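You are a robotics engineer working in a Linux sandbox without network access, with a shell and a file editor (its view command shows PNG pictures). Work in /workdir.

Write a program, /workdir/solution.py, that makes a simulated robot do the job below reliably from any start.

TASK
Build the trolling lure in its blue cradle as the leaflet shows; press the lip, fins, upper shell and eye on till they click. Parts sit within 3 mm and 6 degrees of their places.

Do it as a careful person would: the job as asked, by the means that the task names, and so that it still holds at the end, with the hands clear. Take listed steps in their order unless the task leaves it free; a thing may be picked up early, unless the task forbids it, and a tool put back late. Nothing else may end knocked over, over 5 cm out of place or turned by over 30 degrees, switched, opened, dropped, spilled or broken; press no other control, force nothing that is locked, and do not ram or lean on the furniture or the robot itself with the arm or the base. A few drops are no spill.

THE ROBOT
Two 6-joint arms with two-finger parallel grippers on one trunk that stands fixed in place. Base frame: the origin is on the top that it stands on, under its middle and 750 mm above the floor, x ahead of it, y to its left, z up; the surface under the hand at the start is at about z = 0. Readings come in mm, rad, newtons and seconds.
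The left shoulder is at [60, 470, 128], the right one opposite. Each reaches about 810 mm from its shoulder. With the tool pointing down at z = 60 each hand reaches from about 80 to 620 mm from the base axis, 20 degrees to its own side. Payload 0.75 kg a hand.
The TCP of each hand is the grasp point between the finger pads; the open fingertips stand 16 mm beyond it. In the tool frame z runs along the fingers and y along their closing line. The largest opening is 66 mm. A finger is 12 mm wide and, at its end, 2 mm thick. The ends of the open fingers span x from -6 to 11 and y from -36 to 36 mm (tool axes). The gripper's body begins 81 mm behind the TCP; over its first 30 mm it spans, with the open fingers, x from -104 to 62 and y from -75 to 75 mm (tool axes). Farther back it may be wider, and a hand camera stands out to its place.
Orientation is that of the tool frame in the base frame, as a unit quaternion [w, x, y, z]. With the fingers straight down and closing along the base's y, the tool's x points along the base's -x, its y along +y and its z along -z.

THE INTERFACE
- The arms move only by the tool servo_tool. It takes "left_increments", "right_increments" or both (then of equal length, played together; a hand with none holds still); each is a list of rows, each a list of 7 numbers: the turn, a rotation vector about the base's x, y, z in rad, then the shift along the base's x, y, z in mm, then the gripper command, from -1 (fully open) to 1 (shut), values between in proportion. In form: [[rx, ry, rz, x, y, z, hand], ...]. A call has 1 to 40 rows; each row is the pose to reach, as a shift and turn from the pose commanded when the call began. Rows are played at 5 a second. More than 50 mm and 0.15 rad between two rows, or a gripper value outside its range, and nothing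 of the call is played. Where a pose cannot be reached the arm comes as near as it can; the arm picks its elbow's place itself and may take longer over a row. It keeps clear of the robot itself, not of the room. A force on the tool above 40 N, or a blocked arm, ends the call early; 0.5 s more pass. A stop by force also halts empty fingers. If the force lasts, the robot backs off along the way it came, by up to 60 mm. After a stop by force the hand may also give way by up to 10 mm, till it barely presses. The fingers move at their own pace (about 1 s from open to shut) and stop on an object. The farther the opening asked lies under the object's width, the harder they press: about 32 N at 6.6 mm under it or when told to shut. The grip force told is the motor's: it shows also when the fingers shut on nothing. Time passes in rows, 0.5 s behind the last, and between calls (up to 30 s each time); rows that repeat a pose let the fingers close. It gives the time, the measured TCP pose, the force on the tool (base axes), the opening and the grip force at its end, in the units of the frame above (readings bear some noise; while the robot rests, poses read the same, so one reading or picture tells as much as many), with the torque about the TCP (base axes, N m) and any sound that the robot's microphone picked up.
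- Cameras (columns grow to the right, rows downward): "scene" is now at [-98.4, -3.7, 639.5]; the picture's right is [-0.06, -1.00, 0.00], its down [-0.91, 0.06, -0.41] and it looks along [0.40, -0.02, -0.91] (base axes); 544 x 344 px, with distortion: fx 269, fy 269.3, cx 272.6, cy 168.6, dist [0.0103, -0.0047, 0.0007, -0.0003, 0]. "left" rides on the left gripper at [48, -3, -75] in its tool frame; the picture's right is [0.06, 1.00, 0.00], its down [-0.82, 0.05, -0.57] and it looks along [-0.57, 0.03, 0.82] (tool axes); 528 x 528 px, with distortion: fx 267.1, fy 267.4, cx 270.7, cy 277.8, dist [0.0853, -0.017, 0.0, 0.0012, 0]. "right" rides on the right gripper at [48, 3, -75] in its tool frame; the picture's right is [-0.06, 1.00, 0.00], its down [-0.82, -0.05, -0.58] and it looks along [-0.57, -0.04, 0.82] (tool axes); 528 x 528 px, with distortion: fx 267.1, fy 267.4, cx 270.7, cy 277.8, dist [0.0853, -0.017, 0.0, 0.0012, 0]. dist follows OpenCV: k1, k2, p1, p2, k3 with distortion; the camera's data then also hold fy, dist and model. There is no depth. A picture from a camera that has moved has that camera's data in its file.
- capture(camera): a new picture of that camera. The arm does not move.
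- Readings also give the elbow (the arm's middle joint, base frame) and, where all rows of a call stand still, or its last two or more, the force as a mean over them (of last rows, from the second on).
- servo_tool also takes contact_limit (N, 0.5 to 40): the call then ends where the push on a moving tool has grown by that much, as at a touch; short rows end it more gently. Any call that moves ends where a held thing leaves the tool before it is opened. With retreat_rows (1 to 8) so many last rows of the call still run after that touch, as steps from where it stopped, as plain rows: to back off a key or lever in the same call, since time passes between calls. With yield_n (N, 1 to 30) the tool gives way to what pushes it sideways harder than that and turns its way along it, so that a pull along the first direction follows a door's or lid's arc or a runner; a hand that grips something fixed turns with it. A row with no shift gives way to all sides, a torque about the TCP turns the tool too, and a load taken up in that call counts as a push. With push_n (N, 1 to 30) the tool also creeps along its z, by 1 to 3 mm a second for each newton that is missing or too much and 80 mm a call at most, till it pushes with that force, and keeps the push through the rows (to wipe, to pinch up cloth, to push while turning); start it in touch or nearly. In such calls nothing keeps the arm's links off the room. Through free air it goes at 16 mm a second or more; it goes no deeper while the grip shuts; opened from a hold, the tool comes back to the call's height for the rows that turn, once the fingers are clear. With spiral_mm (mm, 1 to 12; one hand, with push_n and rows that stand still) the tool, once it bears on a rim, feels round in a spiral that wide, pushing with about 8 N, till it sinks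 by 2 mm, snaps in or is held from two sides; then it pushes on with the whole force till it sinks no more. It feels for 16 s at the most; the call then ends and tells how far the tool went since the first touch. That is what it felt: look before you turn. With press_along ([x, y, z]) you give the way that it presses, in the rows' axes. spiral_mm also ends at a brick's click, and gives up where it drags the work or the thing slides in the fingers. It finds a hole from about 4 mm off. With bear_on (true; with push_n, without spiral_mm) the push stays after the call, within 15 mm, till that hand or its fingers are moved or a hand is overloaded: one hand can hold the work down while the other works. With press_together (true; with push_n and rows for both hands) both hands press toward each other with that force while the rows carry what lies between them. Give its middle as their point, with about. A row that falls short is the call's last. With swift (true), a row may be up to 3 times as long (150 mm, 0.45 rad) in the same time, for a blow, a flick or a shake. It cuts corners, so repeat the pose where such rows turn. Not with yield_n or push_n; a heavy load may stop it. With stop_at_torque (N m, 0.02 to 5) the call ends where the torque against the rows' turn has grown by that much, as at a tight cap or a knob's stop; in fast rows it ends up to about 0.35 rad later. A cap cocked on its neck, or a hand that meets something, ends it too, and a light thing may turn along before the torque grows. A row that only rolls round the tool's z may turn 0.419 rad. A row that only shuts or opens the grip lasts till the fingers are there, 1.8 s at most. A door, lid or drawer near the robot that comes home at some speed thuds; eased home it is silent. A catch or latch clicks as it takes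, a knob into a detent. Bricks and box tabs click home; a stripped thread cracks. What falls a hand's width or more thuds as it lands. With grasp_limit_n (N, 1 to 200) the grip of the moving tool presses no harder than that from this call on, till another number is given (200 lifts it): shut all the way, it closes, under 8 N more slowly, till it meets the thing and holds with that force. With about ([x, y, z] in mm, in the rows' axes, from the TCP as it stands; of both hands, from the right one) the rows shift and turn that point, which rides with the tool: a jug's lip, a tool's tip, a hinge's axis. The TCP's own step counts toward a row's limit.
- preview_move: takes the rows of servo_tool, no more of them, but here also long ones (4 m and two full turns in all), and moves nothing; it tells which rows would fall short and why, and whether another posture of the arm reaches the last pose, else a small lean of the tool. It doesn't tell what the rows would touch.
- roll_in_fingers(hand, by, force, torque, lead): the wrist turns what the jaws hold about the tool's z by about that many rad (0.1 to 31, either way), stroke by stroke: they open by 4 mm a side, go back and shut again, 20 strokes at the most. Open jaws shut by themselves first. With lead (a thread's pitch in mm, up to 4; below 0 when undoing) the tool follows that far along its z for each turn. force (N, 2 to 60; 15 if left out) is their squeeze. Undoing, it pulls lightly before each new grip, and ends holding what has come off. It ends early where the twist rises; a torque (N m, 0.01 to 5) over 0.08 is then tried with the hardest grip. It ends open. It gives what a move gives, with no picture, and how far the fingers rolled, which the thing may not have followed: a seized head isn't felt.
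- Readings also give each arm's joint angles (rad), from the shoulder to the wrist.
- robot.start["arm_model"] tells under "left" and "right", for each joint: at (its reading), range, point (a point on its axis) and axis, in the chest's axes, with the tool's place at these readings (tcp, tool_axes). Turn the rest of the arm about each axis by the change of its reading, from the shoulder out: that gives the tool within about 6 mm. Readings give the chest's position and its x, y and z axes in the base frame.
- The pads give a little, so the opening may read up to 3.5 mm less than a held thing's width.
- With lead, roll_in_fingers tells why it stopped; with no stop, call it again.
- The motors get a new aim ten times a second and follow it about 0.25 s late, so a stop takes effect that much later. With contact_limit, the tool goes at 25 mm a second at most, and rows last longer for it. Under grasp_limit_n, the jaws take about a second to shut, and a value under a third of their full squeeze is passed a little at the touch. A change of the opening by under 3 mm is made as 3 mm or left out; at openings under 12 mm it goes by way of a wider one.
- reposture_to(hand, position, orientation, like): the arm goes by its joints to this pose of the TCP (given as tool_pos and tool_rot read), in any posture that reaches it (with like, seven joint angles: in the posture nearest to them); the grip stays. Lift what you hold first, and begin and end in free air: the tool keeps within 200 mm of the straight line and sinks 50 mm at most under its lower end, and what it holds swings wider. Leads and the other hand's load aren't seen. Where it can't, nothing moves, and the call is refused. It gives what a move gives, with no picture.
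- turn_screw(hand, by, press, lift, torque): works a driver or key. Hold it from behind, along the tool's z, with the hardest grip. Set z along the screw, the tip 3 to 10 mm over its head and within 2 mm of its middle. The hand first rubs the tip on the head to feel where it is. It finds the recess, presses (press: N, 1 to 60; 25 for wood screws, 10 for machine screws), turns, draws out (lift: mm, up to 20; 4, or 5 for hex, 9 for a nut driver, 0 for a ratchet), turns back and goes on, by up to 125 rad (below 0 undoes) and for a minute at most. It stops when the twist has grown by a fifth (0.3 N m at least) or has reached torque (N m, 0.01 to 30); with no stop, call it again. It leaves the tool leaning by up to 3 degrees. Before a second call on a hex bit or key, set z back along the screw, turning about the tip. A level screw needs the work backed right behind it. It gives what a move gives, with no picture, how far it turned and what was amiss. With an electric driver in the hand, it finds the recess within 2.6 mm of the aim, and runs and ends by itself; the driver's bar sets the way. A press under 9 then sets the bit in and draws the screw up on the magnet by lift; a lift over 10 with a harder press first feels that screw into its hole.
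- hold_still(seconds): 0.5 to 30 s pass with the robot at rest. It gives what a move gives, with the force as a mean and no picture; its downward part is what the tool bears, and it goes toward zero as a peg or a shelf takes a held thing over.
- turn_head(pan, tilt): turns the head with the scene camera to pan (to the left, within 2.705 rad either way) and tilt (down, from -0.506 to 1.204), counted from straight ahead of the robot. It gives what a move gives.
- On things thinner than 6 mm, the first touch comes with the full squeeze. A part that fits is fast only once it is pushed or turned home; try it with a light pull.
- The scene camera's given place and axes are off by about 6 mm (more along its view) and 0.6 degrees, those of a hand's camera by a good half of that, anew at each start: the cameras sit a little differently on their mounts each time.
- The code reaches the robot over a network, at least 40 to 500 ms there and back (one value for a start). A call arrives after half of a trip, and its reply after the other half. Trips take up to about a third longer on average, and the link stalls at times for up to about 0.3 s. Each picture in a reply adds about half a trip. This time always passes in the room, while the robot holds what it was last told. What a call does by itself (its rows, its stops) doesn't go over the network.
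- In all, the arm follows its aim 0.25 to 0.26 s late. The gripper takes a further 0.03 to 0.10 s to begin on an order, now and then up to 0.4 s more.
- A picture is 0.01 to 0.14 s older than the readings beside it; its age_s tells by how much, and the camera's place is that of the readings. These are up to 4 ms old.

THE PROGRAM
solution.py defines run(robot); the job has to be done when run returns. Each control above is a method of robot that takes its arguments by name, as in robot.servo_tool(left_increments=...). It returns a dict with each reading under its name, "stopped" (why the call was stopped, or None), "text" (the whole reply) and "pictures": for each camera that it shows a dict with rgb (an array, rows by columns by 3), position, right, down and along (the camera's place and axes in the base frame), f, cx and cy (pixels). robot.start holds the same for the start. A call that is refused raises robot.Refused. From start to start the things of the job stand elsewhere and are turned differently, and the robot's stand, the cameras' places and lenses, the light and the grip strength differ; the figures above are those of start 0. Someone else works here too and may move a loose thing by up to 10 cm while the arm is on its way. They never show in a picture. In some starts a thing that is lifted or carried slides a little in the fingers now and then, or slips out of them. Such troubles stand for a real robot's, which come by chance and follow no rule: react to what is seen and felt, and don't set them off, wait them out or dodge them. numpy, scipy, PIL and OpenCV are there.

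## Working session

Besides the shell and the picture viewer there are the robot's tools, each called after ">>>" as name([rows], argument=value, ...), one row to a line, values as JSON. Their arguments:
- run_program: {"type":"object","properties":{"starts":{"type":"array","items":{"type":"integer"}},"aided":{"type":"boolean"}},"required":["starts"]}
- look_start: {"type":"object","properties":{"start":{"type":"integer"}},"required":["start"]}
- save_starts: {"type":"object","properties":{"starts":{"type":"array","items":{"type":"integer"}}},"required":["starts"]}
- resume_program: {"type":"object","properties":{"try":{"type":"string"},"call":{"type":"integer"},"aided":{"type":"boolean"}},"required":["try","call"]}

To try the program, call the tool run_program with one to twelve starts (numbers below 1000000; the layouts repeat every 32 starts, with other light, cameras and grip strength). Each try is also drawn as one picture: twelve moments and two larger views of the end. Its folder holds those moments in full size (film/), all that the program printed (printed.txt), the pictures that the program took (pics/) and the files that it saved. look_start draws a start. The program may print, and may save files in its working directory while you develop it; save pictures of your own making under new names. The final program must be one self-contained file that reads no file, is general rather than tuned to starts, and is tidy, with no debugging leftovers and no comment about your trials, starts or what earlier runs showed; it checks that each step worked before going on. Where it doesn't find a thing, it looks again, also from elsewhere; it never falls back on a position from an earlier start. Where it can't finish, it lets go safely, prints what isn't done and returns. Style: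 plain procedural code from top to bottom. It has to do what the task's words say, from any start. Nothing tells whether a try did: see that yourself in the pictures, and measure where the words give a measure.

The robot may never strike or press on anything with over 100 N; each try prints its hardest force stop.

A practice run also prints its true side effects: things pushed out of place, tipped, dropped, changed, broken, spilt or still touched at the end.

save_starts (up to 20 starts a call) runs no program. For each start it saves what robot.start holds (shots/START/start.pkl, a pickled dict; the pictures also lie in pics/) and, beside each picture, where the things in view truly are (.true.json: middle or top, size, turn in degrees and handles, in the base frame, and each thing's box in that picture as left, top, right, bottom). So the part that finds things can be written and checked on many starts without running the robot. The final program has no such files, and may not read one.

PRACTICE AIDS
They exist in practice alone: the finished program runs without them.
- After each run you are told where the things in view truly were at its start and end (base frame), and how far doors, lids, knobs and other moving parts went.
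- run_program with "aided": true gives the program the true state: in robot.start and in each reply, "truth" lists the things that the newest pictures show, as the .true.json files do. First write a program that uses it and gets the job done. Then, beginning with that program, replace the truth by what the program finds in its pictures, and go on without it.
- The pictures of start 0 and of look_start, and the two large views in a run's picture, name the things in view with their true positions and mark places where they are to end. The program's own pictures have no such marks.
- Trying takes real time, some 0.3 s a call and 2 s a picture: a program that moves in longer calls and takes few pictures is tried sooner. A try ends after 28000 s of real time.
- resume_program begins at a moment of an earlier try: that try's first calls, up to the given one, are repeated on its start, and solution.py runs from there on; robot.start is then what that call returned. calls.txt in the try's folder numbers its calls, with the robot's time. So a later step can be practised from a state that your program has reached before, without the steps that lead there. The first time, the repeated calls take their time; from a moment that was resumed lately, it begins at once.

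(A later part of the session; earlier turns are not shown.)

```bash
cd /workdir; cat src/d_parts.py src/e_room.py
```

```text
# ---------------------------------------------------------------- the parts
#
# A part is a union of convex pieces, given by their corners. The lure's frame lies in the middle of
# the face between its shells, with y toward the nose and x toward the back.

def prism(corners, half):
    return np.array([(x, y, z) for x, y in corners for z in (-half, half)], float)


def lathe(profile, count=20):
    """A body of revolution about z from (radius, height) pairs."""
    angle = np.arange(count) * 2 * np.pi / count
    grow = 2 / (1 + np.cos(np.pi / count))
    return np.vstack([np.c_[grow * r * np.cos(angle), grow * r * np.sin(angle), np.full(count, z)] for r, z in profile])


def circle(x, y, z, radius, bright, facing=1):
    """Edge points on a circle. Each has a place, an outward direction, the way its face looks and its inner side."""
    angle = np.arange(16) * np.pi / 8
    out = np.c_[np.cos(angle), np.sin(angle), 0 * angle]
    return np.c_[[x, y, z] + radius * out, out, np.tile([0, 0, facing, bright], (16, 1))]


def on_both_ends(z, radius):
    return np.vstack([circle(0, 0, side * z, radius, EITHER, side) for side in (1, -1)])


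def border(corners, z, bright, spacing=4):
    """Edge points round a counter-clockwise polygon."""
    rows = []
    for a, b in zip(np.array(corners, float), np.roll(corners, -1, 0)):
        count = int(np.linalg.norm(b - a) / spacing) + 1
        rows += [[*a + (b - a) * (k + 0.5) / count, z, *unit([b[1] - a[1], a[0] - b[0], 0]), *UP, bright]
                 for k in range(count)]
    return np.array(rows)


def lip_rim():
    """Both edges of the lip's narrow rim, which catches the light."""
    half = [(0, 7)] + [(y, z) for z, y in LIP_PADDLE]
    rows = border([(y, -z) for y, z in half] + half[::-1], 0, BRIGHT, 1.5)
    return np.array([[1.5 * side, y, z, side, 0, 0, 0, out_y, out_z, BRIGHT]
                     for y, z, _, out_y, out_z in rows[:, :5] for side in (1, -1)])


SHELL_WIDTHS = [(-106.2, 11.1), (-79, 16.4), (-54, 20.7), (-29, 24.3), (-10, 26.1), (10, 26.9), (34, 27.4), (52, 26.8),
                (66, 25.6), (81, 22.3), (93, 17.9), (101, 12.8), (106.2, 8.3)]
SHELL_RIM = [(w, y) for y, w in SHELL_WIDTHS] + [(-w, y) for y, w in SHELL_WIDTHS[::-1]]


def on_dome(x, y):
    """The point of the upper shell's outside over (x, y)."""
    width = np.interp(y, *np.transpose(SHELL_WIDTHS))
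    rise = np.maximum(1 - np.abs(x / (width - 0.6)) ** 2.8, 0) ** (1 / 2.8)
    return np.stack(np.broadcast_arrays(x, y, rise * (0.68 * width + 0.5)), -1)


ACROSS = np.outer((-1, 1), (1, .997, .98, .95, .9, .82, .72, .6, .45, .27, .1)).ravel()
DOME = np.vstack([on_dome((w - 0.6) * ACROSS, y) for y, w in SHELL_WIDTHS])


def stripe_marks():
    """The edges of the upper shell's black stripes."""
    rows = []
    for centre, width in ((-80.3, 9.8), (-57, 10), (-31.5, 10.1), (-4, 10.5), (23.5, 10.6), (48.9, 10.7)):
        x = np.interp(centre + 2, *np.transpose(SHELL_WIDTHS)) * np.array([-.72, -.6, -.2, 0, .3, .6])
        for side, bend in ((-1, (4.9, 3.7, .8, 0, -1.25, -3.2)), (1, (-1.4, -.9, -.1, 0, .15, .2))):
            y = centre + side * width / 2 + np.array(bend)
            outward = side * unit(np.c_[-np.gradient(y, x), 1 + 0 * x, 0 * x])
            rows.append(np.c_[on_dome(x, y), outward, np.tile([*UP, DARK], (len(x), 1))])
    return np.vstack(rows)


SEATS = {
    'lead': [pose((-10, 40, 0)), pose((-10, 16, 0))],
    'brass': [pose((-9, -8, 0)), pose((-7, -30, 0))],
    'ball': [pose((11, y, 0)) for y in (60, 34, 8)],
    'swivel': [pose((2, 90, 0)), pose((-11, 64, 0), spin(2, np.pi / 2)), pose((-5, -52, 0), spin(2, np.pi / 2))],
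    'lip': [pose((-9, 83, 0), spin(2, np.radians(40)))],
    'belly fin': [pose((-5, -74, 0))], 'back fin': [pose((13, -24, 0))], 'tail fin': [pose((0, -95, 0))],
    'upper shell': [pose()], 'eye': [pose((5.2, 80.3, 16))]}
HOLES = {'lead': 6.7, 'brass': 5.7, 'ball': 7.0, 'belly fin': 4.7, 'back fin': 4.7, 'tail fin': 4.7}
PEG = lathe([(3.7, -6), (4.5, -5.2), (4.5, 5.2), (3.7, 6)])
PEG_ENDS = on_both_ends(5.5, 4.2)
LIP_PADDLE = [(7, 16.5), (15.8, 24.5), (17.4, 36), (17.2, 41), (15, 45.6), (11.5, 48.4), (7, 49.5)]
TAIL_HALF = [(0, -13.3), (4.6, -13.3), (18.3, -33.3), (18.9, -35.5), (17.8, -38.2), (14.8, -39.6), (0, -35.8)]
RED, GREEN, YELLOW, AMBER, GREY = (1, -1, 0), (-.8, 1.3, -.5), (.5, .5, -1), (1.2, -.6, -.6), (.33, .34, .33)
# pieces; the mix of colours that sets the part off, and its side of the outline; edges on its top
SHAPES = {
    'lower shell': ([DOME * [1, 1, -1]], GREY, None, np.vstack(
        [border(SHELL_RIM, 0, BRIGHT)] + [circle(*T[:3, 3], r, DARK) for kind, r in HOLES.items() for T in SEATS[kind]]
        + [border(carry(T, box((-5.3, 5.3), (-6.4, 6.4), 0))[[0, 1, 3, 2], :2], 0, DARK) for T in SEATS['swivel']]
        + [border(carry(SEATS['lip'][0], box((-1.7, 1.7), (-.2, 13), 0))[[0, 1, 3, 2], :2], 0, DARK)])),
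    'upper shell': ([DOME], YELLOW, BRIGHT, np.vstack([stripe_marks(), circle(*SEATS['eye'][0][:3, 3], 3.2, EITHER)])),
    'lead': ([lathe([(5.4, -11), (6.5, -9.9), (6.5, 9.9), (5.4, 11)])], GREY, EITHER,
             np.vstack([on_both_ends(11, 5.4), on_both_ends(9.9, 6.5)])),
    'brass': ([lathe([(4.5, -10), (5.5, -9), (5.5, 9), (4.5, 10)])], YELLOW, BRIGHT,
              np.vstack([on_both_ends(10, 4.5), on_both_ends(9, 5.5)])),
    'ball': ([lathe([(6.04 * np.sin(a), 6.04 * np.cos(a)) for a in np.linspace(0, np.pi, 11)])], GREY, EITHER, None),
    'swivel': ([lathe([(3.6, -6), (4.7, -4), (5, 0), (4.7, 4), (3.6, 6)]) @ spin(0, np.pi / 2),
                lathe([(1.2, 6), (1.2, 18)], 8) @ spin(0, np.pi / 2),
                lathe([(5, -1), (5.7, -.7), (6, 0), (5.7, .7), (5, 1)]) + [0, 23, 0]], GREY, EITHER,
               on_both_ends(0, 4) + 23 * np.eye(10)[1]),
    'lip': ([box((-1.5, 1.5), (0, 17), (-7, 7)),
             np.array([(x, y, side * z) for z, y in LIP_PADDLE for side in (-1, 1) for x in (-1.5, 1.5)])],
            GREY, EITHER, lip_rim()),
    'belly fin': ([PEG, box((-14.5, 0), (-4.5, 4.5), (-1.5, 1.5)),
                   prism([(-15.5, 7.2), (-11.3, -19.5), (-21.5, -21), (-23.5, -20.1), (-30.4, -8.5), (-30.8, -5.5),
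                          (-29.4, -3.4)], 1.5)], RED, BRIGHT, PEG_ENDS),
    'back fin': ([PEG, box((0, 14), (-4.5, 4.5), (-1.5, 1.5)),
                  prism([(14.9, 23.7), (30.5, 15.7), (32.5, 13.7), (33.2, 11), (25.3, -22.8), (23.7, -25.6), (21, -27),
                         (10.5, -29.9)], 1.5)], GREEN, BRIGHT, PEG_ENDS),
    'tail fin': ([PEG, box((-4.5, 4.5), (-14, 0), (-1.5, 1.5)), prism(TAIL_HALF, 1.5),
                  prism(TAIL_HALF, 1.5) * [-1, 1, 1]], RED, BRIGHT, PEG_ENDS),
    'eye': ([lathe([(6.4, 0), (7, 1), (7, 4.5), (6, 7), (4, 8.5), (0, 9.3)]), lathe([(3, -5), (3, 0)])],
            AMBER, BRIGHT, circle(0, 0, 8.8, 3.2, DARK))}


def under_face(view, points):
    """Which points the lower shell's face hides."""
    eye, points = carry(inverse(view['face']), view['pose'][None, :3, 3]), carry(inverse(view['face']), points)
    x, y, _ = (points + (eye - points) * (points[:, 2] / (points[:, 2] - eye[:, 2]))[:, None]).T
    return (points[:, 2] < 0.5) & (np.abs(x) < np.interp(y, *np.transpose(SHELL_WIDTHS), left=0, right=0))


def silhouette(kind, view, T):
    """Points of the part on its outline in a view, with their pixels, outward normals and kinds of edge."""
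    pieces, _, bright, marks = SHAPES[kind]
    points, at, normal, hulls, owner = [], [], [], [], []
    for number, piece in enumerate(pieces if bright else []):
        pixels = project(view, carry(T, piece))
        order = cv2.convexHull(pixels.astype(np.float32), returnPoints=False).ravel()
        order = np.append(order, order[0])
        sides = np.diff(pixels[order], axis=0)
        length = np.r_[0, np.cumsum(np.linalg.norm(sides, axis=1))]
        count = int(np.clip(length[-1] / 3, 12, 120))
        walk = np.interp((np.arange(count) + 0.5) / count * length[-1], length, np.arange(len(length)))
        side, share = walk.astype(int), (walk % 1)[:, None]
        outward = unit(sides[:, ::-1] * [1, -1])
        points.append(piece[order[side]] * (1 - share) + piece[order[side + 1]] * share)
        normal.append(outward[side])
        owner.append(np.full(count, number))
        hulls.append((outward, (outward * pixels[order[:-1]]).sum(1)))
    rows = np.zeros((0, 8))
    if bright:
        points, normal, owner = np.vstack(points), np.vstack(normal), np.concatenate(owner)
        at = project(view, carry(T, points))
        shown = np.all([((at + 1.5 * normal) @ outward.T - level).max(1) > 0 for outward, level in hulls], axis=0)
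        rows = np.c_[points, at, normal, np.full(len(at), bright)][shown]
    if marks is not None:
        outward, facing = marks[:, 3:6] @ T[:3, :3].T, marks[:, 6:9] @ T[:3, :3].T
        at, normal = image_normals(view, carry(T, marks[:, :3]), np.cross(facing, outward), outward)
        shown = (facing @ unit(view['pose'][:3, 3] - T[:3, 3]) > 0.25) & (facing[:, 2] > 0.3)
        rows = np.vstack([rows, np.c_[marks[:, :3], at, normal, marks[:, 9]][shown]])
    rows = rows[sample(view['free'], rows[:, 3:5], False) > 0]
    if 'face' in view:
        rows = rows[~under_face(view, carry(T, rows[:, :3]))]
    return rows[:, :3], rows[:, 3:5], rows[:, 5:7], rows[:, 7]


def fit_part(kind, views, T, spread, reaches=(6, 4, 3, 2, 2), expected=None):
    """The part's pose that best fits its edges in the views, and the share of them that was found.

    spread tells how far it may be from the expected pose: about and along the mat's axes, or as a covariance."""
    expected = T if expected is None else expected
    prior = np.linalg.inv(np.diag(np.square(spread)) if np.ndim(spread) == 1 else spread)
    share = 0.0
    for reach in reaches:
        terms = []
        for view in views:
            points, at, normal, bright = silhouette(kind, view, T)
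            if len(points) > 3:
                terms.append((view, points, normal, *find_edges(view, at, normal, bright, reach, SHAPES[kind][1])))
        if not terms:
            return T, 0.0
        weight = np.concatenate([term[4] for term in terms])
        for _ in range(2):
            miss, J = slopes(lambda d: np.hstack([
                ((project(view, carry(displaced(T, d), points)) - found) * normal).sum(-1)
                for view, points, normal, found, _ in terms]), np.zeros(6), POSE_NOISE / 10)
            W = weight / (1 + (3 * miss / reach) ** 2) ** 2 * 4 / reach ** 2
            T = displaced(T, -np.linalg.solve(J.T @ (J * W[:, None]) + prior,
                                              J.T @ (W * miss) + prior @ displacement(expected, T)))
        share = (weight / (1 + (miss / 0.9) ** 2)).mean()
    return T, share


# ---------------------------------------------------------------- keeping clear

MAP_CORNER, MAP_SIZE = np.array([-450, -700]), (950, 1400)
RIBS = [(-72, y, 2 * out + 7, 8, 40) for y, out in ((78, 26.1), (24, 30), (-36, 25.7), (-88, 17.3))]
STANDS = [(100, 197, 64, 8, 27), (100, 68, 56, 8, 27), (100, -70, 68, 8, 20), (100, -190, 68, 8, 20)]
LEAFLET_HALF = 210
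BODY = np.vstack([box(np.linspace(-35, 30, 4), np.linspace(-75, 75, 7), (-97, -130)),
                  box(np.linspace(-108, -50, 4), (-30, 0, 30), (-97, -135)), box(-72, (-52, 52), -97),
                  box((40, 62), (-25, 0, 25), (-82, -120)), box((-50, 50), (-50, 50), -200)])
WORLD = {'clicks': 0, 'failed grasps': [], 'doubted': []}
PARTS = []


def surface_points(piece, spacing=1.0):
    """Points spread over a convex piece."""
    points = []
    for corners in piece[ConvexHull(piece).simplices]:
        steps = np.linspace(0, 1, int(np.ptp(corners, axis=0).max() / spacing) + 2)
        a, b = (grid.ravel() for grid in np.meshgrid(steps, steps))
        points.append(np.c_[a, b, 1 - a - b][a + b < 1.001] @ corners)
    points = np.vstack(points)
    return points[np.unique((points / spacing).round(), axis=0, return_index=True)[1]]


CLOUDS = {kind: np.vstack([surface_points(piece, 0.8) for piece in shape[0]]) for kind, shape in SHAPES.items()}
FINGER_CLOUD, BODY_CLOUD = (np.vstack([surface_points(block, 10) for block in blocks])
                            for blocks in (FINGER_BLOCKS, BODY_BLOCKS))


def cells(points):
    index = np.clip((points[..., :2] - MAP_CORNER).round().astype(int), 0, np.array(MAP_SIZE) - 1)
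    return index[..., 0], index[..., 1]


def map_room(base, leaflet=pose((160, 0, 0)), half=290):
    """The heights of all that is fixed: the kit, the leaflet, the feet of the arms and of the camera's post."""
    x, y = np.meshgrid(*[np.arange(n) + c for n, c in zip(MAP_SIZE, MAP_CORNER)], indexing='ij')
    ground = np.zeros(MAP_SIZE, np.float32)
    for a, b, length, width, top in [(0, 0, *2 * MAT_HALF, MAT_TOP), PLATE] + HOLDERS + STANDS + RIBS + POSTS:
        ground[(abs(x - a) <= length / 2) & (abs(y - b) <= width / 2)] = top
    table = np.dstack([x, y, 0 * x])
    x, y, _ = np.moveaxis(carry(inverse(leaflet), table), -1, 0)
    walls = np.clip(1.9 * x, 0, 270) * (abs(y) < half) * (x < 200)
    x, y, _ = np.moveaxis(carry(inverse(base), table), -1, 0)
    post = np.clip(2.5 * (40 - x), 0, 600) * (abs(y) < 36)
    walls = np.max([walls, post, 12 * (np.hypot(x + 6, y) < 54), 600 * (np.hypot(x, y) < 24)], axis=0)
    for arm in ARMS.values():
        away = np.hypot(x - arm['shoulder'][0], y - arm['shoulder'][1])
        walls = np.maximum(walls, np.select([away < 80, away < 120], [200, 30]))
    WORLD['ground'], WORLD['walls'] = ground, walls.astype(np.float32)


def height_map(without=()):
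    heights = np.maximum(WORLD['ground'], WORLD['walls'])
    for part in PARTS:
        if part['pose'] is not None and not any(part is other for other in without):
            points = carry(part['pose'], CLOUDS[part['kind']])
            np.maximum.at(heights, cells(points), points[:, 2])
    return heights


def widened(heights, by):
    return cv2.dilate(heights, cv2.getStructuringElement(cv2.MORPH_ELLIPSE, (2 * by + 1, 2 * by + 1)))


def finger_points(width, backs=(0, 2, 4, 7, 10, 14, 19, 25, 32, 41, 53, 75)):
    return np.vstack([box(np.linspace(-5.2 - .35 * back, 5.4 + .2 * back, 5),
                          np.outer((-1, 1), width / 2 + np.array([.1 * back, .5 + .28 * back, 1 + .45 * back])), -back)
                      for back in backs])


def clearance(heights, T, points):
    """How high the lowest of the points that ride with T stays over the map."""
    points = carry(T, points)
    return (points[..., 2] - heights[cells(points)]).min(-1)


def held_parts():
    return [part for part in PARTS if part['hand']]


def hand_points(hand):
    """The hand with what it holds."""
    points = [BODY, finger_points(ARMS[hand]['width'], (0, 10, 25, 50))]
    return np.vstack(points + [carry(part['in hand'], CLOUDS[part['kind']][::40]) for part in PARTS if part['hand'] == hand])


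def hand_cloud(width):
    return np.vstack([(FINGER_CLOUD + [0, width / 2, 0]) * [1, side, 1] for side in (1, -1)] + [BODY_CLOUD])


def arm_cloud(hand, T):
    """Points all over the hand and along the forearm, with the tool at T."""
    q = joints_for(hand, T)
    arm = ARMS[hand]
    elbow = arm['shoulder'] + arm['links'][0] * (spin(2, q[0]) @ spin(1, q[1]))[:, 2]
    forearm = np.linspace(carry(arm['base'], elbow[None])[0], T[:3, 3] - 180 * T[:3, 2], 16)
    return np.vstack([carry(T, hand_cloud(arm['width'])), (forearm[:, None] + box(*[(-25, 25)] * 3)).reshape(-1, 3)])


def distance_to(cloud, points):
    return cKDTree(cloud).query(points, distance_upper_bound=100)[0]


def follow(robot, hand, goal, pace=40.0):
    """Goes to these joint angles evenly."""
    arm = ARMS[hand]
    while True:
        aim = arm['q'] + arm['slack']
        end = goal + np.clip(arm['slack'] + 3 * (goal - arm['q']), -FRICTION_BAND, FRICTION_BAND)
        path = forward(hand, np.linspace(aim, end, 21))
        steps = np.abs(displacement(path[:-1], path[1:])).reshape(-1, 2, 3)
        count = int(25 * (np.linalg.norm(steps, axis=2) / [0.14, pace]).max()) + 2
        share = np.arange(1, count + 1) / count
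        share = (share - 0.25 * np.sin(2 * np.pi * share) / (2 * np.pi))[:38, None]
        reply = play(robot, hand, forward(hand, aim + share * (end - aim)), 2)
        if reply['stopped'] or count <= 38:
            return reply


def raised(hand, T, by):
    return np.clip(joints_for(hand, shifted(T, by * UP)), JOINT_LOW, JOINT_HIGH)


def route(hand, T):
    """Joint angles by which the hand gets to T over all that stands between, and whether the other arm leaves room."""
    heights, points, start = widened(height_map(held_parts()), 12), hand_points(hand), tool(hand)
    for level in np.arange(0, 240, 15):
        ups = [max(level - end[2, 3], 0) for end in (start, T)]
        ends = [raised(hand, end, up) for end, up in zip((start, T), ups)]
        way = true_pose(hand, np.linspace(*ends, 60), ARMS[hand]['calibration'])
        off_ends = np.minimum(*[np.linalg.norm(displacement(way, way[k]) * ([100] * 3 + [1] * 3), axis=1) for k in (0, -1)])
        if (clearance(heights, way, points) > np.minimum(8 + off_ends / 3, 22)).all():
            break
    other = arm_cloud(OTHER[hand], tool(OTHER[hand]))
    room = min(distance_to(other, arm_cloud(hand, on)).min() for on in [*way[5::6], T])
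    return ends[:1] * int(ups[0] > 0) + ends[1:] + [raised(hand, T, 0)] * int(ups[1] > 0), room > 28


def travel(robot, hand, T, ask_way=True):
    """Takes the hand to T; tells whether nothing stopped it."""
    stops, free = route(hand, T)
    if ask_way and not free:
        park(robot, OTHER[hand])
    return not any(follow(robot, hand, q)['stopped'] for q in stops)


def tool_turns(leans):
    """Directions of the tool: straight down and leaning by these degrees to all sides, at all turns about itself."""
    angles = np.radians(np.arange(0, 360, 15))
    leaning = np.vstack([turn(np.radians(lean) * np.c_[np.cos(angles), np.sin(angles), 0 * angles][::2 if lean else 24])
                         for lean in leans])
    return (leaning[:, None] @ spin(2, angles) @ DOWN).reshape(-1, 3, 3)


def shunned(hand, T):
    """A price for poses in which the hand comes near its own shoulder, or which are like one that it was refused."""
    q, near = joints_for(hand, T), np.linalg.norm(T[..., :3, 3] - 110 * T[..., :3, 2] - shoulder(hand), axis=-1)
    price = 0.3 * np.maximum(200 - near, 0)
    for refused in ARMS[hand]['refused']:
        price = np.maximum(price, 12 - np.linalg.norm((q - refused) * [60, 60, 60, 25, 25, 15], axis=-1))
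    return price


def effort(hand, T):
    """How unwelcome a pose is to the arm: out of reach, near its limits or leaning."""
    room, stretch = joint_room(hand, T), np.maximum(1.1 - joints_for(hand, T)[..., 2], 0)
    price = 3 * np.maximum(0.15 - room, 0) / 0.15 + 2 * stretch + 5 * (1 + T[..., 2, 2]) + shunned(hand, T)
    return np.where(room > 0, price, np.inf)


def way_to(hand, T):
    return np.abs(joints_for(hand, T) - ARMS[hand]['q']) @ [1, 1, 1, .5, .5, .25]


VIEW_TURNS = tool_turns((0, 15, 30, 45))


def viewpoint(hand, place, distance, along=-UP):
    """A pose from which the hand's camera sees a place clear of its fingers, as nearly along a direction as it can."""
    ray = unit([-0.17, 0, 1])
    T = pose(place, VIEW_TURNS) @ pose(-distance * ray - ARMS[hand]['mount'][:3, 3])
    cost = effort(hand, T) + way_to(hand, T) + 3 * np.linalg.norm(VIEW_TURNS @ ray - unit(along), axis=1)
    cost[clearance(widened(height_map(held_parts()), 12), T, hand_points(hand)) < 15] = np.inf
    return T[cost.argmin()] if np.isfinite(cost.min()) else None


WATCH_RAYS = unit([(-0.08, 0, 1), (-0.08, 0.4, 1), (-0.08, -0.4, 1), (-0.45, 0, 1), (-0.85, 0, 1)])


def watch(robot, hand, place, facing=(0, 0, 0)):
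    """Brings a hand to where its camera sees, from the side, what the other one does at a place."""
    other, mount = tool(OTHER[hand]), ARMS[hand]['mount']
    ARMS[hand]['grip'] = -1.0
    cloud, heights = arm_cloud(OTHER[hand], other), widened(height_map(held_parts()), 12)
    T = np.vstack([[tool(hand)]] + [pose(place, VIEW_TURNS) @ pose(-distance * ray - mount[:3, 3])
                                    for distance in (150, 175, 205, 240, 280) for ray in WATCH_RAYS])
    sight = place - (T @ mount)[:, :3, 3]
    distance, toward = np.linalg.norm(sight, axis=1), unit(sight)
    crossing = toward @ unit(place - (other @ ARMS[OTHER[hand]]['mount'])[:3, 3])
    cost = (distance / 45 + 4 * crossing ** 2 + 5 * np.abs(toward[:, 2] + 0.62) - 3 * np.abs(toward @ facing)
            + 0.4 * way_to(hand, T) + 15 * np.maximum(0.25 - joint_room(hand, T), 0) + shunned(hand, T))
    cost[joint_room(hand, T) < 0.08] = np.inf
    cost[0] += -0.8 if ARMS[hand]['width'] > 60 and (WATCH_RAYS @ (toward[0] @ T[0, :3, :3])).max() > 0.985 else np.inf
    points = np.vstack([BODY, finger_points(66, (0, 25, 50))])
    order = cost.argsort()[:min(np.isfinite(cost).sum(), 4000)]
    order = order[clearance(heights, T[order], points) > 14]
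    order = order[(distance_to(cloud, carry(T[order], points)).min(1) > 42) | (order == 0)]
    line = place - toward[order, None] * np.arange(25, 150, 8)[:, None]
    cost = (cost[order] + 0.4 * np.maximum(14 - distance_to(cloud, line).min(1), 0)
            + 9 * (line[..., 2] < heights[cells(line)]).any(1))
    for best in order[cost.argsort()][:240:4]:
        if best == 0 or route(hand, T[best])[1]:
            trace('watch', hand, int(best), int(distance[best]), toward[best], crossing[best])
            return best == 0 or travel(robot, hand, T[best], False)
    trace('watch none')
    return False


def park(robot, hand):
    side = 1 if hand == 'left' else -1
    T = ARMS[hand]['base'] @ pose((270, side * 370, 175), spin(2, -side * 0.45) @ DOWN)
    if np.linalg.norm(tool(hand)[:3, 3] - T[:3, 3]) > 30:
        travel(robot, hand, T, False)
```

```bash
cd /workdir; cat src/f_finding.py src/g_grasps.py
```

```text
# ---------------------------------------------------------------- finding the parts

# The colours a kind may have, against the mat's grey: log red over green, and log yellow over blue.
HUES = {'belly fin': (.7, 3, .1, 1.05), 'tail fin': (.6, 1.6, .6, 2.5), 'back fin': (-3, -.35, -.2, .8),
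        'brass': (-.1, .55, .7, 3), 'eye': (-.1, .55, .7, 3), 'lead': (-.2, .2, -.3, .3), 'ball': (-.2, .25, -.2, .45),
        'swivel': (-.2, .25, -.3, .4), 'lip': (-.3, .15, -.35, .3), 'lower shell': (-.15, .3, -.1, .6),
        'upper shell': (-.6, 1.2, .8, 4)}
YAWS = spin(2, np.radians(np.arange(0, 360, 15)))
FLIP, ON_SIDE = spin(0, np.pi), spin(1, np.pi / 2)


def on_peg(toward):
    """A fin lies level on its holders, or on its peg and its blade's edge with either face up."""
    tipped = [turn(0.17 * np.cross(UP, face @ unit(toward))) @ face for face in (np.eye(3), FLIP)]
    return np.vstack([YAWS] + [YAWS @ R for R in tipped])


RESTING = {'ball': YAWS[:1], 'lead': np.vstack([YAWS[:1], YAWS[:12] @ ON_SIDE]),
           'brass': np.vstack([YAWS[:1], YAWS[:12] @ ON_SIDE]), 'swivel': YAWS @ spin(0, -0.12),
           'eye': np.vstack([YAWS[:1], [FLIP], YAWS[::2] @ spin(1, 0.75), YAWS[::2] @ spin(1, 2.0)]),
           'lip': np.vstack([YAWS @ ON_SIDE, YAWS @ spin(0, 0.138)]), 'tail fin': on_peg((0, -1, 0))[:48],
           'belly fin': on_peg((-1, -.3, 0)), 'back fin': on_peg((1, 0, 0)),
           'lower shell': YAWS, 'upper shell': YAWS}
ANY_TILT = np.vstack([spin(1, np.radians((0, 45, 90, 135, 180)))]
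                     + [spin(1, tilt) @ YAWS[::step] for tilt, step in zip(np.radians((30, 65, 115, 150)), (4, 3, 3, 4))]
                     + [ON_SIDE @ YAWS[3::3]])
# The turns that leave a part looking the same.
OVER = np.array([np.eye(3), spin(1, np.pi)])
SAME = {kind: pose(R=turns) for kinds, turns in (
    (SHAPES, OVER[:1]), (('swivel', 'lip', 'tail fin'), OVER), (('lead', 'brass'), np.vstack([YAWS, YAWS @ FLIP])),
    (('eye',), YAWS), (('ball',), np.vstack([YAWS @ spin(0, roll) for roll in (0, -.2, .2)]))) for kind in kinds}
# Where the kit's holders take the parts.
HOMES = {'lower shell': [pose((100, 129, 34))], 'upper shell': [pose((100, -140, 20))],
         'lead': [pose((-105, y, 21)) for y in (270, 220)], 'brass': [pose((-53, y, 20)) for y in (270, 220)],
         'ball': [pose((8, y, 24)) for y in (270, 220, 170)],
         'swivel': [pose((22, y, 23), spin(2, np.pi)) for y in (100, 38, -24)],
         'lip': [pose((28, -157.8, 31))], 'eye': [pose((28, -231.7, 20))]}
SURE = {'lower shell': .45, 'upper shell': .42, 'lead': .36, 'brass': .3, 'ball': .36, 'swivel': .45, 'lip': .48,
        'belly fin': .45, 'back fin': .45, 'tail fin': .45, 'eye': .42}
MIDDLES = {kind: (cloud.min(0) + cloud.max(0)) / 2 for kind, cloud in CLOUDS.items()}
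RADII = {kind: np.linalg.norm(cloud - MIDDLES[kind], axis=1).max() for kind, cloud in CLOUDS.items()}


def middle(kind, T):
    return carry(T, MIDDLES[kind][None])[..., 0, :]


def learn_grey(hand, views):
    spots = box(np.arange(-5, 60, 10), np.arange(-300, 300, 10), MAT_TOP)
    found = [colours(view, project(view, spots))[in_sight(view, spots)] for view in views]
    ARMS[hand]['grey'] = np.median(np.log(np.vstack(found) + 6), axis=0)


def in_sight(view, points):
    ahead = unit(points - view['pose'][:3, 3]) @ view['pose'][:3, 2] > 0.55
    return ahead & (sample(view['free'], project(view, points), False) > 0)


def has_hue(kind, view, rgb):
    red, green, blue = np.moveaxis(np.log(rgb + np.float32(6)) - ARMS[view['hand']]['grey'].astype(np.float32), -1, 0)
    low, high, dull, vivid = HUES[kind]
    return (low < red - green) & (red - green < high) & (dull < (red + green) / 2 - blue) & ((red + green) / 2 - blue < vivid)


def blocks_of(tops, bottom=MAT_TOP):
    return [box((x - a / 2, x + a / 2), (y - b / 2, y + b / 2), (bottom, top)) for x, y, a, b, top in tops]


def rim_of(x, y, length, width, top):
    """A rectangle's rim as short pieces."""
    return [piece for side in (-.5, .5) for k in np.arange(-.45, .5, .1)
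            for piece in ((x + side * length, y + k * width, 0, width / 10, top),
                          (x + k * length, y + side * width, length / 10, 0, top))]


WOODEN_BLOCKS = blocks_of(HOLDERS + STANDS)
RIB_BLOCKS = blocks_of(RIBS + POSTS)
RIM_BLOCKS = blocks_of(rim_of(*PLATE)) + blocks_of(rim_of(0, 0, *2 * MAT_HALF, MAT_TOP), 0)


def floor_at(places, lure_too=True):
    """The height of the table, the mat, the cradle's plate or the lower shell's face at these places."""
    on_plate = (np.abs(places[..., :2] - PLATE[:2]) < np.array(PLATE[2:4]) / 2).all(-1)
    floor = np.where(on_plate, PLATE[4], MAT_TOP * (np.abs(places[..., :2]) < MAT_HALF).all(-1))
    if lure_too and any(part['seat'] is not None for part in PARTS):
        x, y = np.moveaxis(places[..., :2] - CRADLE[:2, 3], -1, 0)
        floor = np.where(np.abs(x) < np.interp(y, *np.transpose(SHELL_WIDTHS), left=0, right=0), CRADLE[2, 3], floor)
    return floor


def is_grey(kind):
    return HUES[kind][0] < 0 < HUES[kind][1] and HUES[kind][2] < 0


def unexplained(views, kind, spots):
    """A map over the spots, of a kind's colour or, if it is grey, of edges that nothing known explains."""
    known = [part for part in PARTS if part['kind'] != 'lower shell' or part['seat'] is None]
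    total, weights = 0, 0
    for view in views:
        free = without(view, known, 10)['free']
        for block in WOODEN_BLOCKS + is_grey(kind) * (RIB_BLOCKS + RIM_BLOCKS * (kind != 'ball')):
            blot(free, view, block, 7)
        pixels = project(view, spots)
        if kind == 'ball':
            signs = 2 * shine(view, spots - 2 * UP)
        elif is_grey(kind):
            plain = cv2.morphologyEx(view['smooth'], cv2.MORPH_OPEN, np.ones((3, 3)))
            plain = cv2.GaussianBlur(np.log(plain / np.float32(64) + 12), (0, 0), 0.8)
            edges = np.sqrt(sum(cv2.Sobel(plain, cv2.CV_32F, *k) ** 2 for k in ((1, 0), (0, 1))).mean(2)) / 8
            signs = np.clip((sample(edges, pixels) - .015) / .05, 0, 1)
        else:
            signs = has_hue(kind, view, colours(view, pixels))
        near = np.minimum(150 / np.linalg.norm(spots - view['pose'][:3, 3], axis=-1), 1) ** 2
        weight = in_sight(dict(view, free=free), spots) * near
        total, weights = total + weight * signs, weights + weight
    return cv2.GaussianBlur(total, (0, 0), 1) / (cv2.GaussianBlur(weights, (0, 0), 1) + 0.1)


def best_views(views, place, count=4):
    """The nearest views that show a place, from differing sides."""
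    around = place + box((-7, 7), (-7, 7), (0,))
    showing = [view for view in views if in_sight(view, around).sum() >= 3]
    chosen = []
    for view in sorted(showing, key=lambda view: np.linalg.norm(view['pose'][:3, 3] - place)):
        if all(np.linalg.norm(view['pose'][:3, 3] - other['pose'][:3, 3]) > 15 for other in chosen):
            chosen.append(view)
    return chosen[:count]


def slide_over(kind, views, T, shifts):
    """The best of these shifts of a pose, by the edges under its outline, and its score."""
    total, count = 0, 10
    for view in views:
        points, at, normal, bright = silhouette(kind, view, T)
        points, at, normal, bright = (column[::len(at) // 30 + 1] for column in (points, at, normal, bright))
        guides = carry(T, points if 'shell' in kind else MIDDLES[kind][None])
        moved = at + project(view, guides + shifts[:, None]) - project(view, guides)
        if len(at):
            apart = 1.5 + RADII[kind] / 20
            inside, outside = colours(view, moved - apart * normal), colours(view, moved + apart * normal)
            step = contrast(inside, outside, bright, SHAPES[kind][1]) * 60 / ((inside + outside).mean(-1) / 2 + 12)
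            total, count = total + np.clip(step / 20, -0.3, 1).sum(1), count + len(at)
    return (total.max() / count, shifted(T, shifts[total.argmax()])) if count > 10 else (0.0, T)


def likeness(kind, views, T):
    """The share of the part's body that shows the part's colour. Glare may pale a colour in some of the views."""
    body = carry(T, MIDDLES[kind] + 0.8 * (CLOUDS[kind][::len(CLOUDS[kind]) // 100] - MIDDLES[kind]))
    seen = [has_hue(kind, view, colours(view, project(view, body))[in_sight(view, body)]) for view in views]
    shares = [like.mean() for like in seen if len(like) > 10] or [0]
    return np.mean(shares) if is_grey(kind) else max(shares)


def shine(view, places):
    """How much of a highlight shows where balls at these places would mirror the lamps overhead, from 0 to 1."""
    mirror = places + 6 * unit(unit(view['pose'][:3, 3] - places) + UP)
    return sample(view['glint'], project(view, mirror)) / 255


def by_shine(views, T):
    """A ball's pose moved to where its highlight shows best, and how well."""
    places = T[:3, 3] + box(np.arange(-5, 5.1, 0.5), np.arange(-5, 5.1, 0.5), 0)
    seen = np.array([in_sight(view, places) for view in views] + [0 * places[:, 0]])
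    level = sum(shine(view, places) * weight for view, weight in zip(views, seen)) / (seen.sum(0) + 0.3)
    best = cv2.GaussianBlur(level.reshape(21, 21), (0, 0), 2).argmax()
    return pose(places[best], T[:3, :3]), level[best]


def outshines(views, place, radii=(5.5, 7.5)):
    """How much brighter the middle of a ball at this place is than the most of it and its rim, from 0 to 1."""
    inner = place + box(*[np.linspace(-2.8, 2.8, 7)] * 3)
    ratios = [0.0]
    for view in views:
        ray = unit(place - view['pose'][:3, 3])
        across = unit(np.cross(ray, (1, 0, 0)))
        rim = place + lathe([(radius, 0) for radius in radii]) @ np.array([across, np.cross(ray, across), ray])
        values = [colours(view, project(view, points)).min(-1) + 12 for points in (inner, rim)]
        ratios.append(np.percentile(values[0], 99) / max(np.percentile(values[0], 65), np.percentile(values[1], 80)))
    return np.clip((np.mean(ratios[1:] or ratios) - 1.05) / 0.4, 0, 1)


def even_top(views, T):
    """Whether a weight at T stands upright and shows one even shade all over its top."""
    top = T[:3, 3] + lathe([(1, 11), (3.5, 11)])
    shades = [np.log(colours(view, project(view, top)).mean(-1) + 6).std() for view in views]
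    return abs(T[2, 2]) > 0.9 and np.median(shades or [1]) < 0.06


def tried_at(kind, views, place, thorough=False):
    """The likeliest poses of a part of this kind at a place: at rest on the floor or, if thorough, in any way."""
    size, turns = RADII[kind], RESTING[kind]
    reach = np.linspace(-1, 1, 7) * max(size / 3, 5.4)
    shifts = box(reach, reach, (0, 6, 12) if 'fin' in kind or thorough else (0,))
    floors = np.unique(floor_at(place + box((-6, 0, 6), (-6, 0, 6), 0))) if size < 15 or thorough else [floor_at(place)]
    if kind == 'ball':
        return [pose((*place[:2], floor + 6)) for floor in floors]
    if 'shell' in kind:
        turns = (spin(2, np.radians(np.arange(0, 360, 6)))[:, None] @ spin(0, np.array([0, -.15, .15])[:1 + 2 * thorough]))
        shifts, floors = box(np.arange(-35, 36, 7), np.arange(-35, 36, 7), (0, 11, 22)), [floor_at(place)]
    elif thorough:
        turns = YAWS[::2, None] @ ANY_TILT[:len(ANY_TILT) if size > 15 else 5]
    tries = []
    for floor in floors:
        for R in turns.reshape(-1, 3, 3):
            T = pose(place - R @ MIDDLES[kind], R)
            T[2, 3] = floor - (CLOUDS[kind] @ R[2]).min()
            tries.append(slide_over(kind, views[:4 - thorough], T, shifts))
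    tries.sort(key=lambda tried: -tried[0])
    return [T for score, T in tries[:8 if thorough else 4 if size > 15 else 2] if score > 0.2]


def settled(kind, views, T, thorough=False):
    """A part fitted from a rough pose, with a score for how well the pictures bear it out."""
    if RADII[kind] > 15:
        for reaches in [(14, 11, 8)] * ('shell' in kind) + [(8, 6, 4, 3), (5, 3, 2, 2)]:
            T, share = fit_part(kind, views, T, [0.3] * 3 + [6] * 3, reaches)
    elif kind == 'ball':
        T, glint = by_shine(views, T)
        T, share = fit_part(kind, views, T, [0.1] * 3 + [0.3, 0.3, 0.1], (3, 2, 2))
        share = glint * outshines(views, T[:3, 3]) * (0.6 + min(share, 0.4))
    else:
        T, share = fit_part(kind, views, T, [0.1 + 0.2 * thorough] * 3 + [6, 6, 0.4 + 3 * thorough], (4, 3, 2, 2))
    points = carry(T, CLOUDS[kind][::4])
    if kind == 'lead':
        share *= 1.35 if even_top(views, T) else 0.9
    if RADII[kind] < 15:
        share *= min(np.mean([in_sight(view, points).mean() for view in views] or [0]) / 0.9, 1)
    floors = np.array([floor_at(points + by, False) for by in box((-3, 3), (-3, 3), 0)])
    lies = (floors.min(0) - points[:, 2]).max() < 4 and (points[:, 2] - floor_at(points)).min() < 17
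    score = share * min(likeness(kind, views, T) / 0.4, 1) * (lies or 'shell' in kind) * (1 if len(views) > 1 else 0.5)
    for other, place in WORLD['doubted']:
        score *= 0.8 if other == kind and np.linalg.norm(place - middle(kind, T)) < 6 else 1
    return {'kind': kind, 'pose': T, 'score': score, 'hand': None, 'seat': None, 'views': views}


def levelled(kind, R, resting):
    """R tipped into the nearest of these ways of lying."""
    ups = (resting[:, 2] @ SAME[kind][:, :3, :3]).reshape(-1, 3)
    return turn(np.cross(R @ ups[(ups @ R[2]).argmax()], UP)) @ R


def rested(kind, views, T):
    """A fitted pose, or, if the pictures bear that out about as well, the like one at rest on the ground or in a holder."""
    if kind == 'ball':
        return T
    homes = [home for home in HOMES.get(kind, []) if np.linalg.norm(home[:3, 3] - T[:3, 3]) < 4 + 4 * (kind == 'lip')]
    level = levelled(kind, T[:3, :3], homes[0][None, :3, :3] if homes else RESTING[kind])
    level = pose(middle(kind, T) - level @ MIDDLES[kind], level)
    points = carry(level, CLOUDS[kind])
    ground = np.min([WORLD['ground'][cells(points + by)] for by in box((-1.5, 1.5), (-1.5, 1.5), 0)], axis=0)
    drop = homes[0][2, 3] - level[2, 3] if homes else (np.maximum(ground, floor_at(points)) - points[:, 2]).max()
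    level, share = fit_part(kind, views, shifted(level, drop * UP), [.01, .01, .1, 3, 3, .2], (5, 3, 2, 2))
    free = fit_part(kind, views, T, POSE_NOISE, (2,))[1]
    trace('rested', displacement(T, level), share, free)
    return level if abs(drop) < 5 and share > (0.9 if 'fin' in kind else 0.8) * free else T


def candidates(views, kind, around, radius, thorough):
    """Fits of a kind at the places where the views show most signs of it."""
    xs, ys = (np.arange(c - r, c + r, 2.0) for c, r in zip(around, radius))
    spots = np.stack([*np.meshgrid(xs, ys, indexing='ij'), np.zeros((len(xs), len(ys)))], -1)
    open_table = cv2.dilate(WORLD['walls'][cells(spots)], np.ones((9, 9))) == 0
    count = (20 if RADII[kind] < 15 else 12) if is_grey(kind) and 'shell' not in kind else 4 + 6 * (RADII[kind] < 15)
    found, tried = [], [np.full(3, np.inf)]
    clear = [without(view, [part for part in PARTS if part['kind'] != 'lower shell' or part['seat'] is None], 3)
             for view in views]
    for height in {'lead': (8, 20), 'lip': (3, 22), 'ball': (8,)}.get(kind, (8, 20)[:1 + thorough]):
        spots[..., 2] = floor_at(spots) + height
        blur = 7.5 if (kind, height) == ('lip', 3) else max(RADII[kind] / 6, 2)
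        level = cv2.GaussianBlur((unexplained(views, kind, spots) * open_table).astype(np.float32), (0, 0), blur)
        peaks = np.argwhere((level == cv2.dilate(level, np.ones((5, 5)))) & (level > 0.1))
        for place in spots[tuple(peaks[np.argsort(-level[tuple(peaks.T)])].T)][:count // (1 + 2 * thorough)]:
            if np.linalg.norm((tried - place)[:, :2], axis=1).min() > 3:
                tried.append(place)
                near = best_views(clear, place)
                found += [settled(kind, near, T, thorough) for T in tried_at(kind, near, place, thorough)]
    return found


def apart(part, other):
    """Whether a part can be where it is said to be, given another one. Things may lie on the lure."""
    if other['seat'] is not None and 'shell' in part['kind'] + other['kind']:
        return True
    inner = [carry(one['pose'], MIDDLES[one['kind']] + 0.7 * (CLOUDS[one['kind']][::8] - MIDDLES[one['kind']]))[:, :2]
             for one in (part, other)]
    return cKDTree(inner[0]).query(inner[1])[0].min() > 1.5


def missing():
    return {kind: count for kind in SHAPES
            if (count := len(SEATS.get(kind, [0])) - sum(part['kind'] == kind for part in PARTS)) > 0}


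def accept(found, least):
    for part in sorted(found, key=lambda part: -part['score']):
        if part['score'] > least * SURE[part['kind']] and part['kind'] in missing() and all(
                apart(part, other) for other in PARTS if other['hand'] is None):
            part['pose'] = rested(part['kind'], part.pop('views'), part['pose'])
            PARTS.append(part)


def find_parts(views, around=(0, 0), radius=(250, 480), wanted=SHAPES, thorough=False, least=1.0):
    """Adds to the known parts those of the missing ones that these views show."""
    accept([settled(kind, best_views(views, middle(kind, T)), T) for kind in missing() for T in HOMES.get(kind, [])
            if kind in wanted and (np.abs(T[:2, 3] - around) < radius).all()], 1.3)
    for kinds in (('lower shell', 'upper shell'), ('tail fin', 'belly fin', 'back fin', 'eye', 'brass'),
                  ('lip', 'swivel'), ('ball', 'lead')):
        accept([part for kind in kinds if kind in missing() and kind in wanted for way in {thorough, thorough or 'fin' in kind}
                for part in candidates(views, kind, around, radius, way)], least)


def find_leaflet(views):
    """The pose of the middle of the leaflet's lower edge, or None."""
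    xs, ys = np.arange(130, 220.0), np.arange(-360, 360.0)
    spots = np.stack([*np.meshgrid(xs, ys, indexing='ij'), np.zeros((len(xs), len(ys)))], -1)
    rise, weight = 0, 0.1
    for view in views:
        seen = in_sight(view, spots)
        value = np.log(colours(view, project(view, spots)).mean(-1) + 12)
        step = np.roll(value, -5, 0) - np.roll(value, 1, 0)
        rise, weight = rise + seen * np.clip(step / 0.3, -1, 1), weight + seen
    along = np.r_[np.arange(-206, 207, 4), np.outer((-1, 1), np.arange(216, 260, 4)).ravel()]
    tries = box(np.arange(154, 190), np.arange(-90, 91, 3), np.radians(np.arange(-4, 4.1, 0.5)))
    points = np.dstack([tries[:, 1:2] + along - ys[0], tries[:, :1] - tries[:, 2:] * along - xs[0]])
    score = (sample((rise / weight).astype(np.float32), points) * np.sign(LEAFLET_HALF - np.abs(along))).mean(1)
    x, y, yaw = tries[score.argmax()]
    return pose((x, y, 0), spin(2, yaw)) if score.max() > 0.3 else None


# ---------------------------------------------------------------- choosing a grasp

def grasps(width, contact, yaws, depths, leans=np.arange(-50, 51, 10), price=0.0):
    """Rows of a tool pose in a part's frame, the part's width there and a price. The fingers close level
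    through a point, lean about their closing line and end so far past the point, which may lie
    toward their lower corner."""
    return [(pose(contact, spin(2, np.radians(yaw)) @ spin(1, np.radians(lean)) @ DOWN) @ pose((aside, 0, depth)),
             width, price + 1.2 * rank + 0.4 * abs(aside))
            for rank, depth in enumerate(depths) for yaw in yaws for lean in leans
            for aside in {0, 2.5 * np.sign(np.sin(np.radians(2 * lean)).round(3)) * (width < 20)}]


def from_below(rows):
    return [(pose(R=spin(1, np.pi)) @ T, width, price) for T, width, price in rows]


ALONG_X, ALONG_Y, ANY_WAY, UPRIGHT = (90, 270), (0, 180), (0,), (-10, 0, 10)
GRASPS = {
    'lower shell': [row for y, price in ((8, 0), (37, 1), (22, 2)) for leans, more in (((0,), 0), (UPRIGHT, 2))
                    for row in grasps(54, (0, y, 0), ALONG_X, (6, 4), leans, price + more)],
    'upper shell': grasps(54, (0, 30, 5), ALONG_X, (3, 1.5), (-20, *UPRIGHT, 20)),
    'lead': grasps(13, (0, 0, 6.5), ANY_WAY, (3.5, 1.5)), 'brass': grasps(11, (0, 0, 6), ANY_WAY, (3.5, 1.5)),
    'ball': grasps(12, (0, 0, 0), ANY_WAY, (2.5, 1)),
    'swivel': grasps(10, (0, 0, 0), ALONG_X, (0.7,), (0,)) + grasps(10, (0, 0, 0), ALONG_X, (0.7,), price=3),
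    'lip': grasps(3, (0, 5, 4.5), ALONG_X, (2.5, 1)), 'eye': grasps(14, (0, 0, 3), ANY_WAY, (1.8, 0.5)),
    'belly fin': grasps(9, (0, 0, 4), ALONG_Y, (2, 0.8)), 'back fin': grasps(9, (0, 0, 4), ALONG_Y, (2, 0.8)),
    'tail fin': grasps(9, (0, 0, 4), ALONG_X, (2, 0.8))}
# Grasps that only serve to turn a part over, to stand it up or to take it out of a corner.
STEEP = (-90, -70, -60, 60, 70, 90)
TURNING = {'belly fin': [from_below(GRASPS['belly fin'])], 'back fin': [from_below(GRASPS['back fin'])],
           'lead': [grasps(13, (0, 0, 3), ANY_WAY, (2.5,), STEEP)], 'brass': [grasps(11, (0, 0, 3), ANY_WAY, (2.5,), STEEP)],
           'eye': [grasps(14, (0, 0, 3), ANY_WAY, (2.5, 1), np.arange(60, 301, 10))],
           'lip': [[(pose((0, 24.75, 0), spin(2, yaw) @ spin(1, lean) @ DOWN) @ pose((-5.3 * np.sign(lean), 0, 1.3)), 49.5, 0)
                    for yaw in (0, np.pi) for lean in np.radians((-55, -50, -45, -40, -35, 35, 40, 45, 50, 55))]]
           + [[(pose((0, y, 0), ON_SIDE @ spin(2, yaw) @ DOWN) @ pose((0, 0, 1)), width, 0) for yaw in (np.pi / 2, -np.pi / 2)]
              for y, width in ((38, 34.6), (9, 14))]}
# How high over its seat a part meets the lure, and how high it may be when the fingers let go.
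ENTRY = {'lower shell': 14, 'upper shell': 11, 'lead': 11, 'brass': 10, 'ball': 6.5, 'swivel': 5, 'lip': 7.5, 'eye': 6,
         'belly fin': 6, 'back fin': 6, 'tail fin': 6}
RELEASE = dict(dict.fromkeys(SHAPES, 0.7), lead=2.5, brass=2.5, ball=4, swivel=2.4)
LOWEST = dict(RELEASE, swivel=-1)      # a swivel that drops rolls over, so it is set right down
# How much wider than a part the fingers stand when they go round it, and when they leave it.
PLAY, LEAVE = 9, 5


def nearest_same(kind, T, goal):
    """The goal, turned as near to T as the part's symmetry allows."""
    if kind == 'ball':
        return pose(goal[:3, 3], T[:3, :3])
    goals = goal @ SAME[kind]
    goal = goals[np.linalg.norm(gap(goals, T)[:, :3], axis=1).argmin()]
    return nudged(goal, gap(goal, T) * [0, 0, len(goals) > 2, 0, 0, 0])


def room_without(part):
    """The height map less this part, widened by several margins."""
    heights = height_map([part])
    return {by: widened(heights, by) for by in (0, 1, 3, 6, 10)}


def strain(hand, T, width, play, room):
    """How unwelcome poses are to the arm, and for what stands near the fingers."""
    cost = np.maximum(effort(hand, T), effort(hand, shifted(T, 25 * UP)))
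    usable = np.isfinite(cost) & (T[..., 2, 2] < -0.55)
    fingers = carry(T[usable], np.vstack([finger_points(width - 2), finger_points(width + play)]))
    index = cells(fingers)
    prices = np.where(clearance(room[10], T[usable], BODY) > 6, 0, np.inf)
    for by, least, price in ((0, -1, 1000), (0, 0.2, 10), (1, 0.2, 3), (3, 0.2, 2), (6, 0.2, 0.7)):
        prices += price * ((fingers[..., 2] - room[by][index]).min(-1) < least)
    cost[usable] += prices
    return np.where(usable & (cost < 1000), cost, np.inf)


def picks(hand, part, poses, width, room):
    """The lowest prices of taking the part with each of these grasps, and the tool's poses for it."""
    T = part['pose'] @ SAME[part['kind']][:, None] @ poses
    prices = strain(hand, T, width, PLAY, room) + 0.1 * way_to(hand, T)
    for failed in WORLD['failed grasps']:
        prices += 3 * (np.linalg.norm(T[..., :3, :] - failed[:3], axis=-2) < [.3, .3, .3, 8]).all(-1)
    return prices.min(0), T[prices.argmin(0), np.arange(len(poses))]


def fittings(hand, kind, goal, poses, width, room):
    """The prices of these grasps at a goal and the tool's poses, for each way that the part may lie there."""
    T = shifted(goal, RELEASE[kind] * UP) @ SAME[kind][:, None] @ poses
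    return strain(hand, T, width, LEAVE, room) + 0.6 * np.abs(T[..., 1, 1]), T


def direct_plan(hand, part, goal, room):
    """The best way for a hand to take the part straight to its goal."""
    poses, widths, prices = (np.array(column) for column in zip(*GRASPS[part['kind']]))
    more, T = picks(hand, part, poses, widths[0], room)
    prices = prices + more + fittings(hand, part['kind'], goal, poses, widths[0], room)[0].min(0)
    return {'price': prices.min(), 'hand': hand, 'tool': T[prices.argmin()], 'width': widths[0], 'rest': None}


def free_spots(part, hands, heights):
    """A few places on the mat with room for the part, which these hands reach with ease."""
    spots = box(np.arange(-130, 131, 8), np.arange(-290, 291, 8), MAT_TOP)
    level = cv2.distanceTransform((heights == MAT_TOP).astype(np.uint8), cv2.DIST_L2, 5)[cells(spots)]
    cost = (np.maximum(min(RADII[part['kind']], 30) + 22 - level, 0) * 12
            + np.linalg.norm(spots - part['pose'][:3, 3], axis=1) / 5
            + sum(np.maximum(np.abs(np.linalg.norm(spots - shoulder(hand), axis=1) - 410) - 70, 0) for hand in hands))
    best = []
    for _ in range(3):
        best.append(spots[cost.argmin()])
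        cost[np.linalg.norm(spots - best[-1], axis=1) < 45] = np.inf
    return best


def set_on(kind, spot, R):
    """The poses of a part, turned like this, with its middle over a spot and its lowest point just above it."""
    T = pose(spot - R @ MIDDLES[kind], R)
    T[..., 2, 3] = spot[2] + 0.5 - (R[..., 2, :] @ np.vstack(SHAPES[kind][0]).T).min(-1)
    return T


def tilt_of(kind, R):
    """How far a part that is turned like this is from lying as it does in the lure."""
    upright = (R[..., 2, :] @ SAME[kind][:, :3, 2].T).max(-1)
    return np.arccos(np.clip(upright, -1, 1)) * (kind != 'ball')


LEVEL_TURNS = (YAWS[:, None] @ spin(1, np.radians(np.arange(-50, 51, 10))) @ DOWN).reshape(-1, 3, 3)


def best_rest(hand, part, in_hand, width, spots, room):
    """The price of the best way to set down a part that is held like this, and the part's pose there."""
    kind = part['kind']
    R = LEVEL_TURNS @ in_hand[:3, :3]
    tilt = tilt_of(kind, R)
    R, tilt = R[tilt < tilt.min() + 0.4], tilt[tilt < tilt.min() + 0.4]
    rests = np.array([set_on(kind, spot, R) for spot in spots])
    prices = strain(hand, rests @ inverse(in_hand), width, LEAVE, room) + 14 * tilt + 0.3 * np.arange(len(spots))[:, None]
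    return prices.min(), rests.reshape(-1, 4, 4)[prices.argmin()]


def relay_plan(hand, part, goal, room):
    """The best way for a hand to set the part down again, better placed and turned for its way to the goal."""
    placer = min(HANDS, key=lambda side: np.linalg.norm(goal[:3, 3] - shoulder(side)))
    spots, plans = free_spots(part, (hand, placer), room[0]), [{'price': np.inf}]
    for rows in [GRASPS[part['kind']]] + TURNING.get(part['kind'], []):
        poses, widths, prices = (np.array(column) for column in zip(*rows))
        more, T = picks(hand, part, poses, widths[0], room)
        prices, leans = prices + more, np.arctan2(poses[:, 2, 0], -poses[:, 2, 2]).round(2)
        for lean in np.unique(leans[np.isfinite(prices)]):
            best = np.where(leans == lean, prices, np.inf).argmin()
            price, rest = best_rest(hand, part, inverse(T[best]) @ part['pose'], widths[0], spots, room)
            plans.append({'price': prices[best] + price, 'hand': hand, 'tool': T[best], 'width': widths[0], 'rest': rest})
    return min(plans, key=lambda plan: plan['price'])


def plan_for(part, goal, patience, hands=HANDS):
    """The best direct plan, or the best one by way of the mat if that is cheaper by more than the patience."""
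    room = room_without(part)
    plans = [direct_plan(hand, part, goal, room) for hand in hands]
    if min(plan['price'] for plan in plans) > patience:
        relays = [relay_plan(hand, part, goal, room) for hand in hands]
        plans += [dict(plan, price=plan['price'] + patience) for plan in relays]
    return min(plans, key=lambda plan: plan['price'])
```

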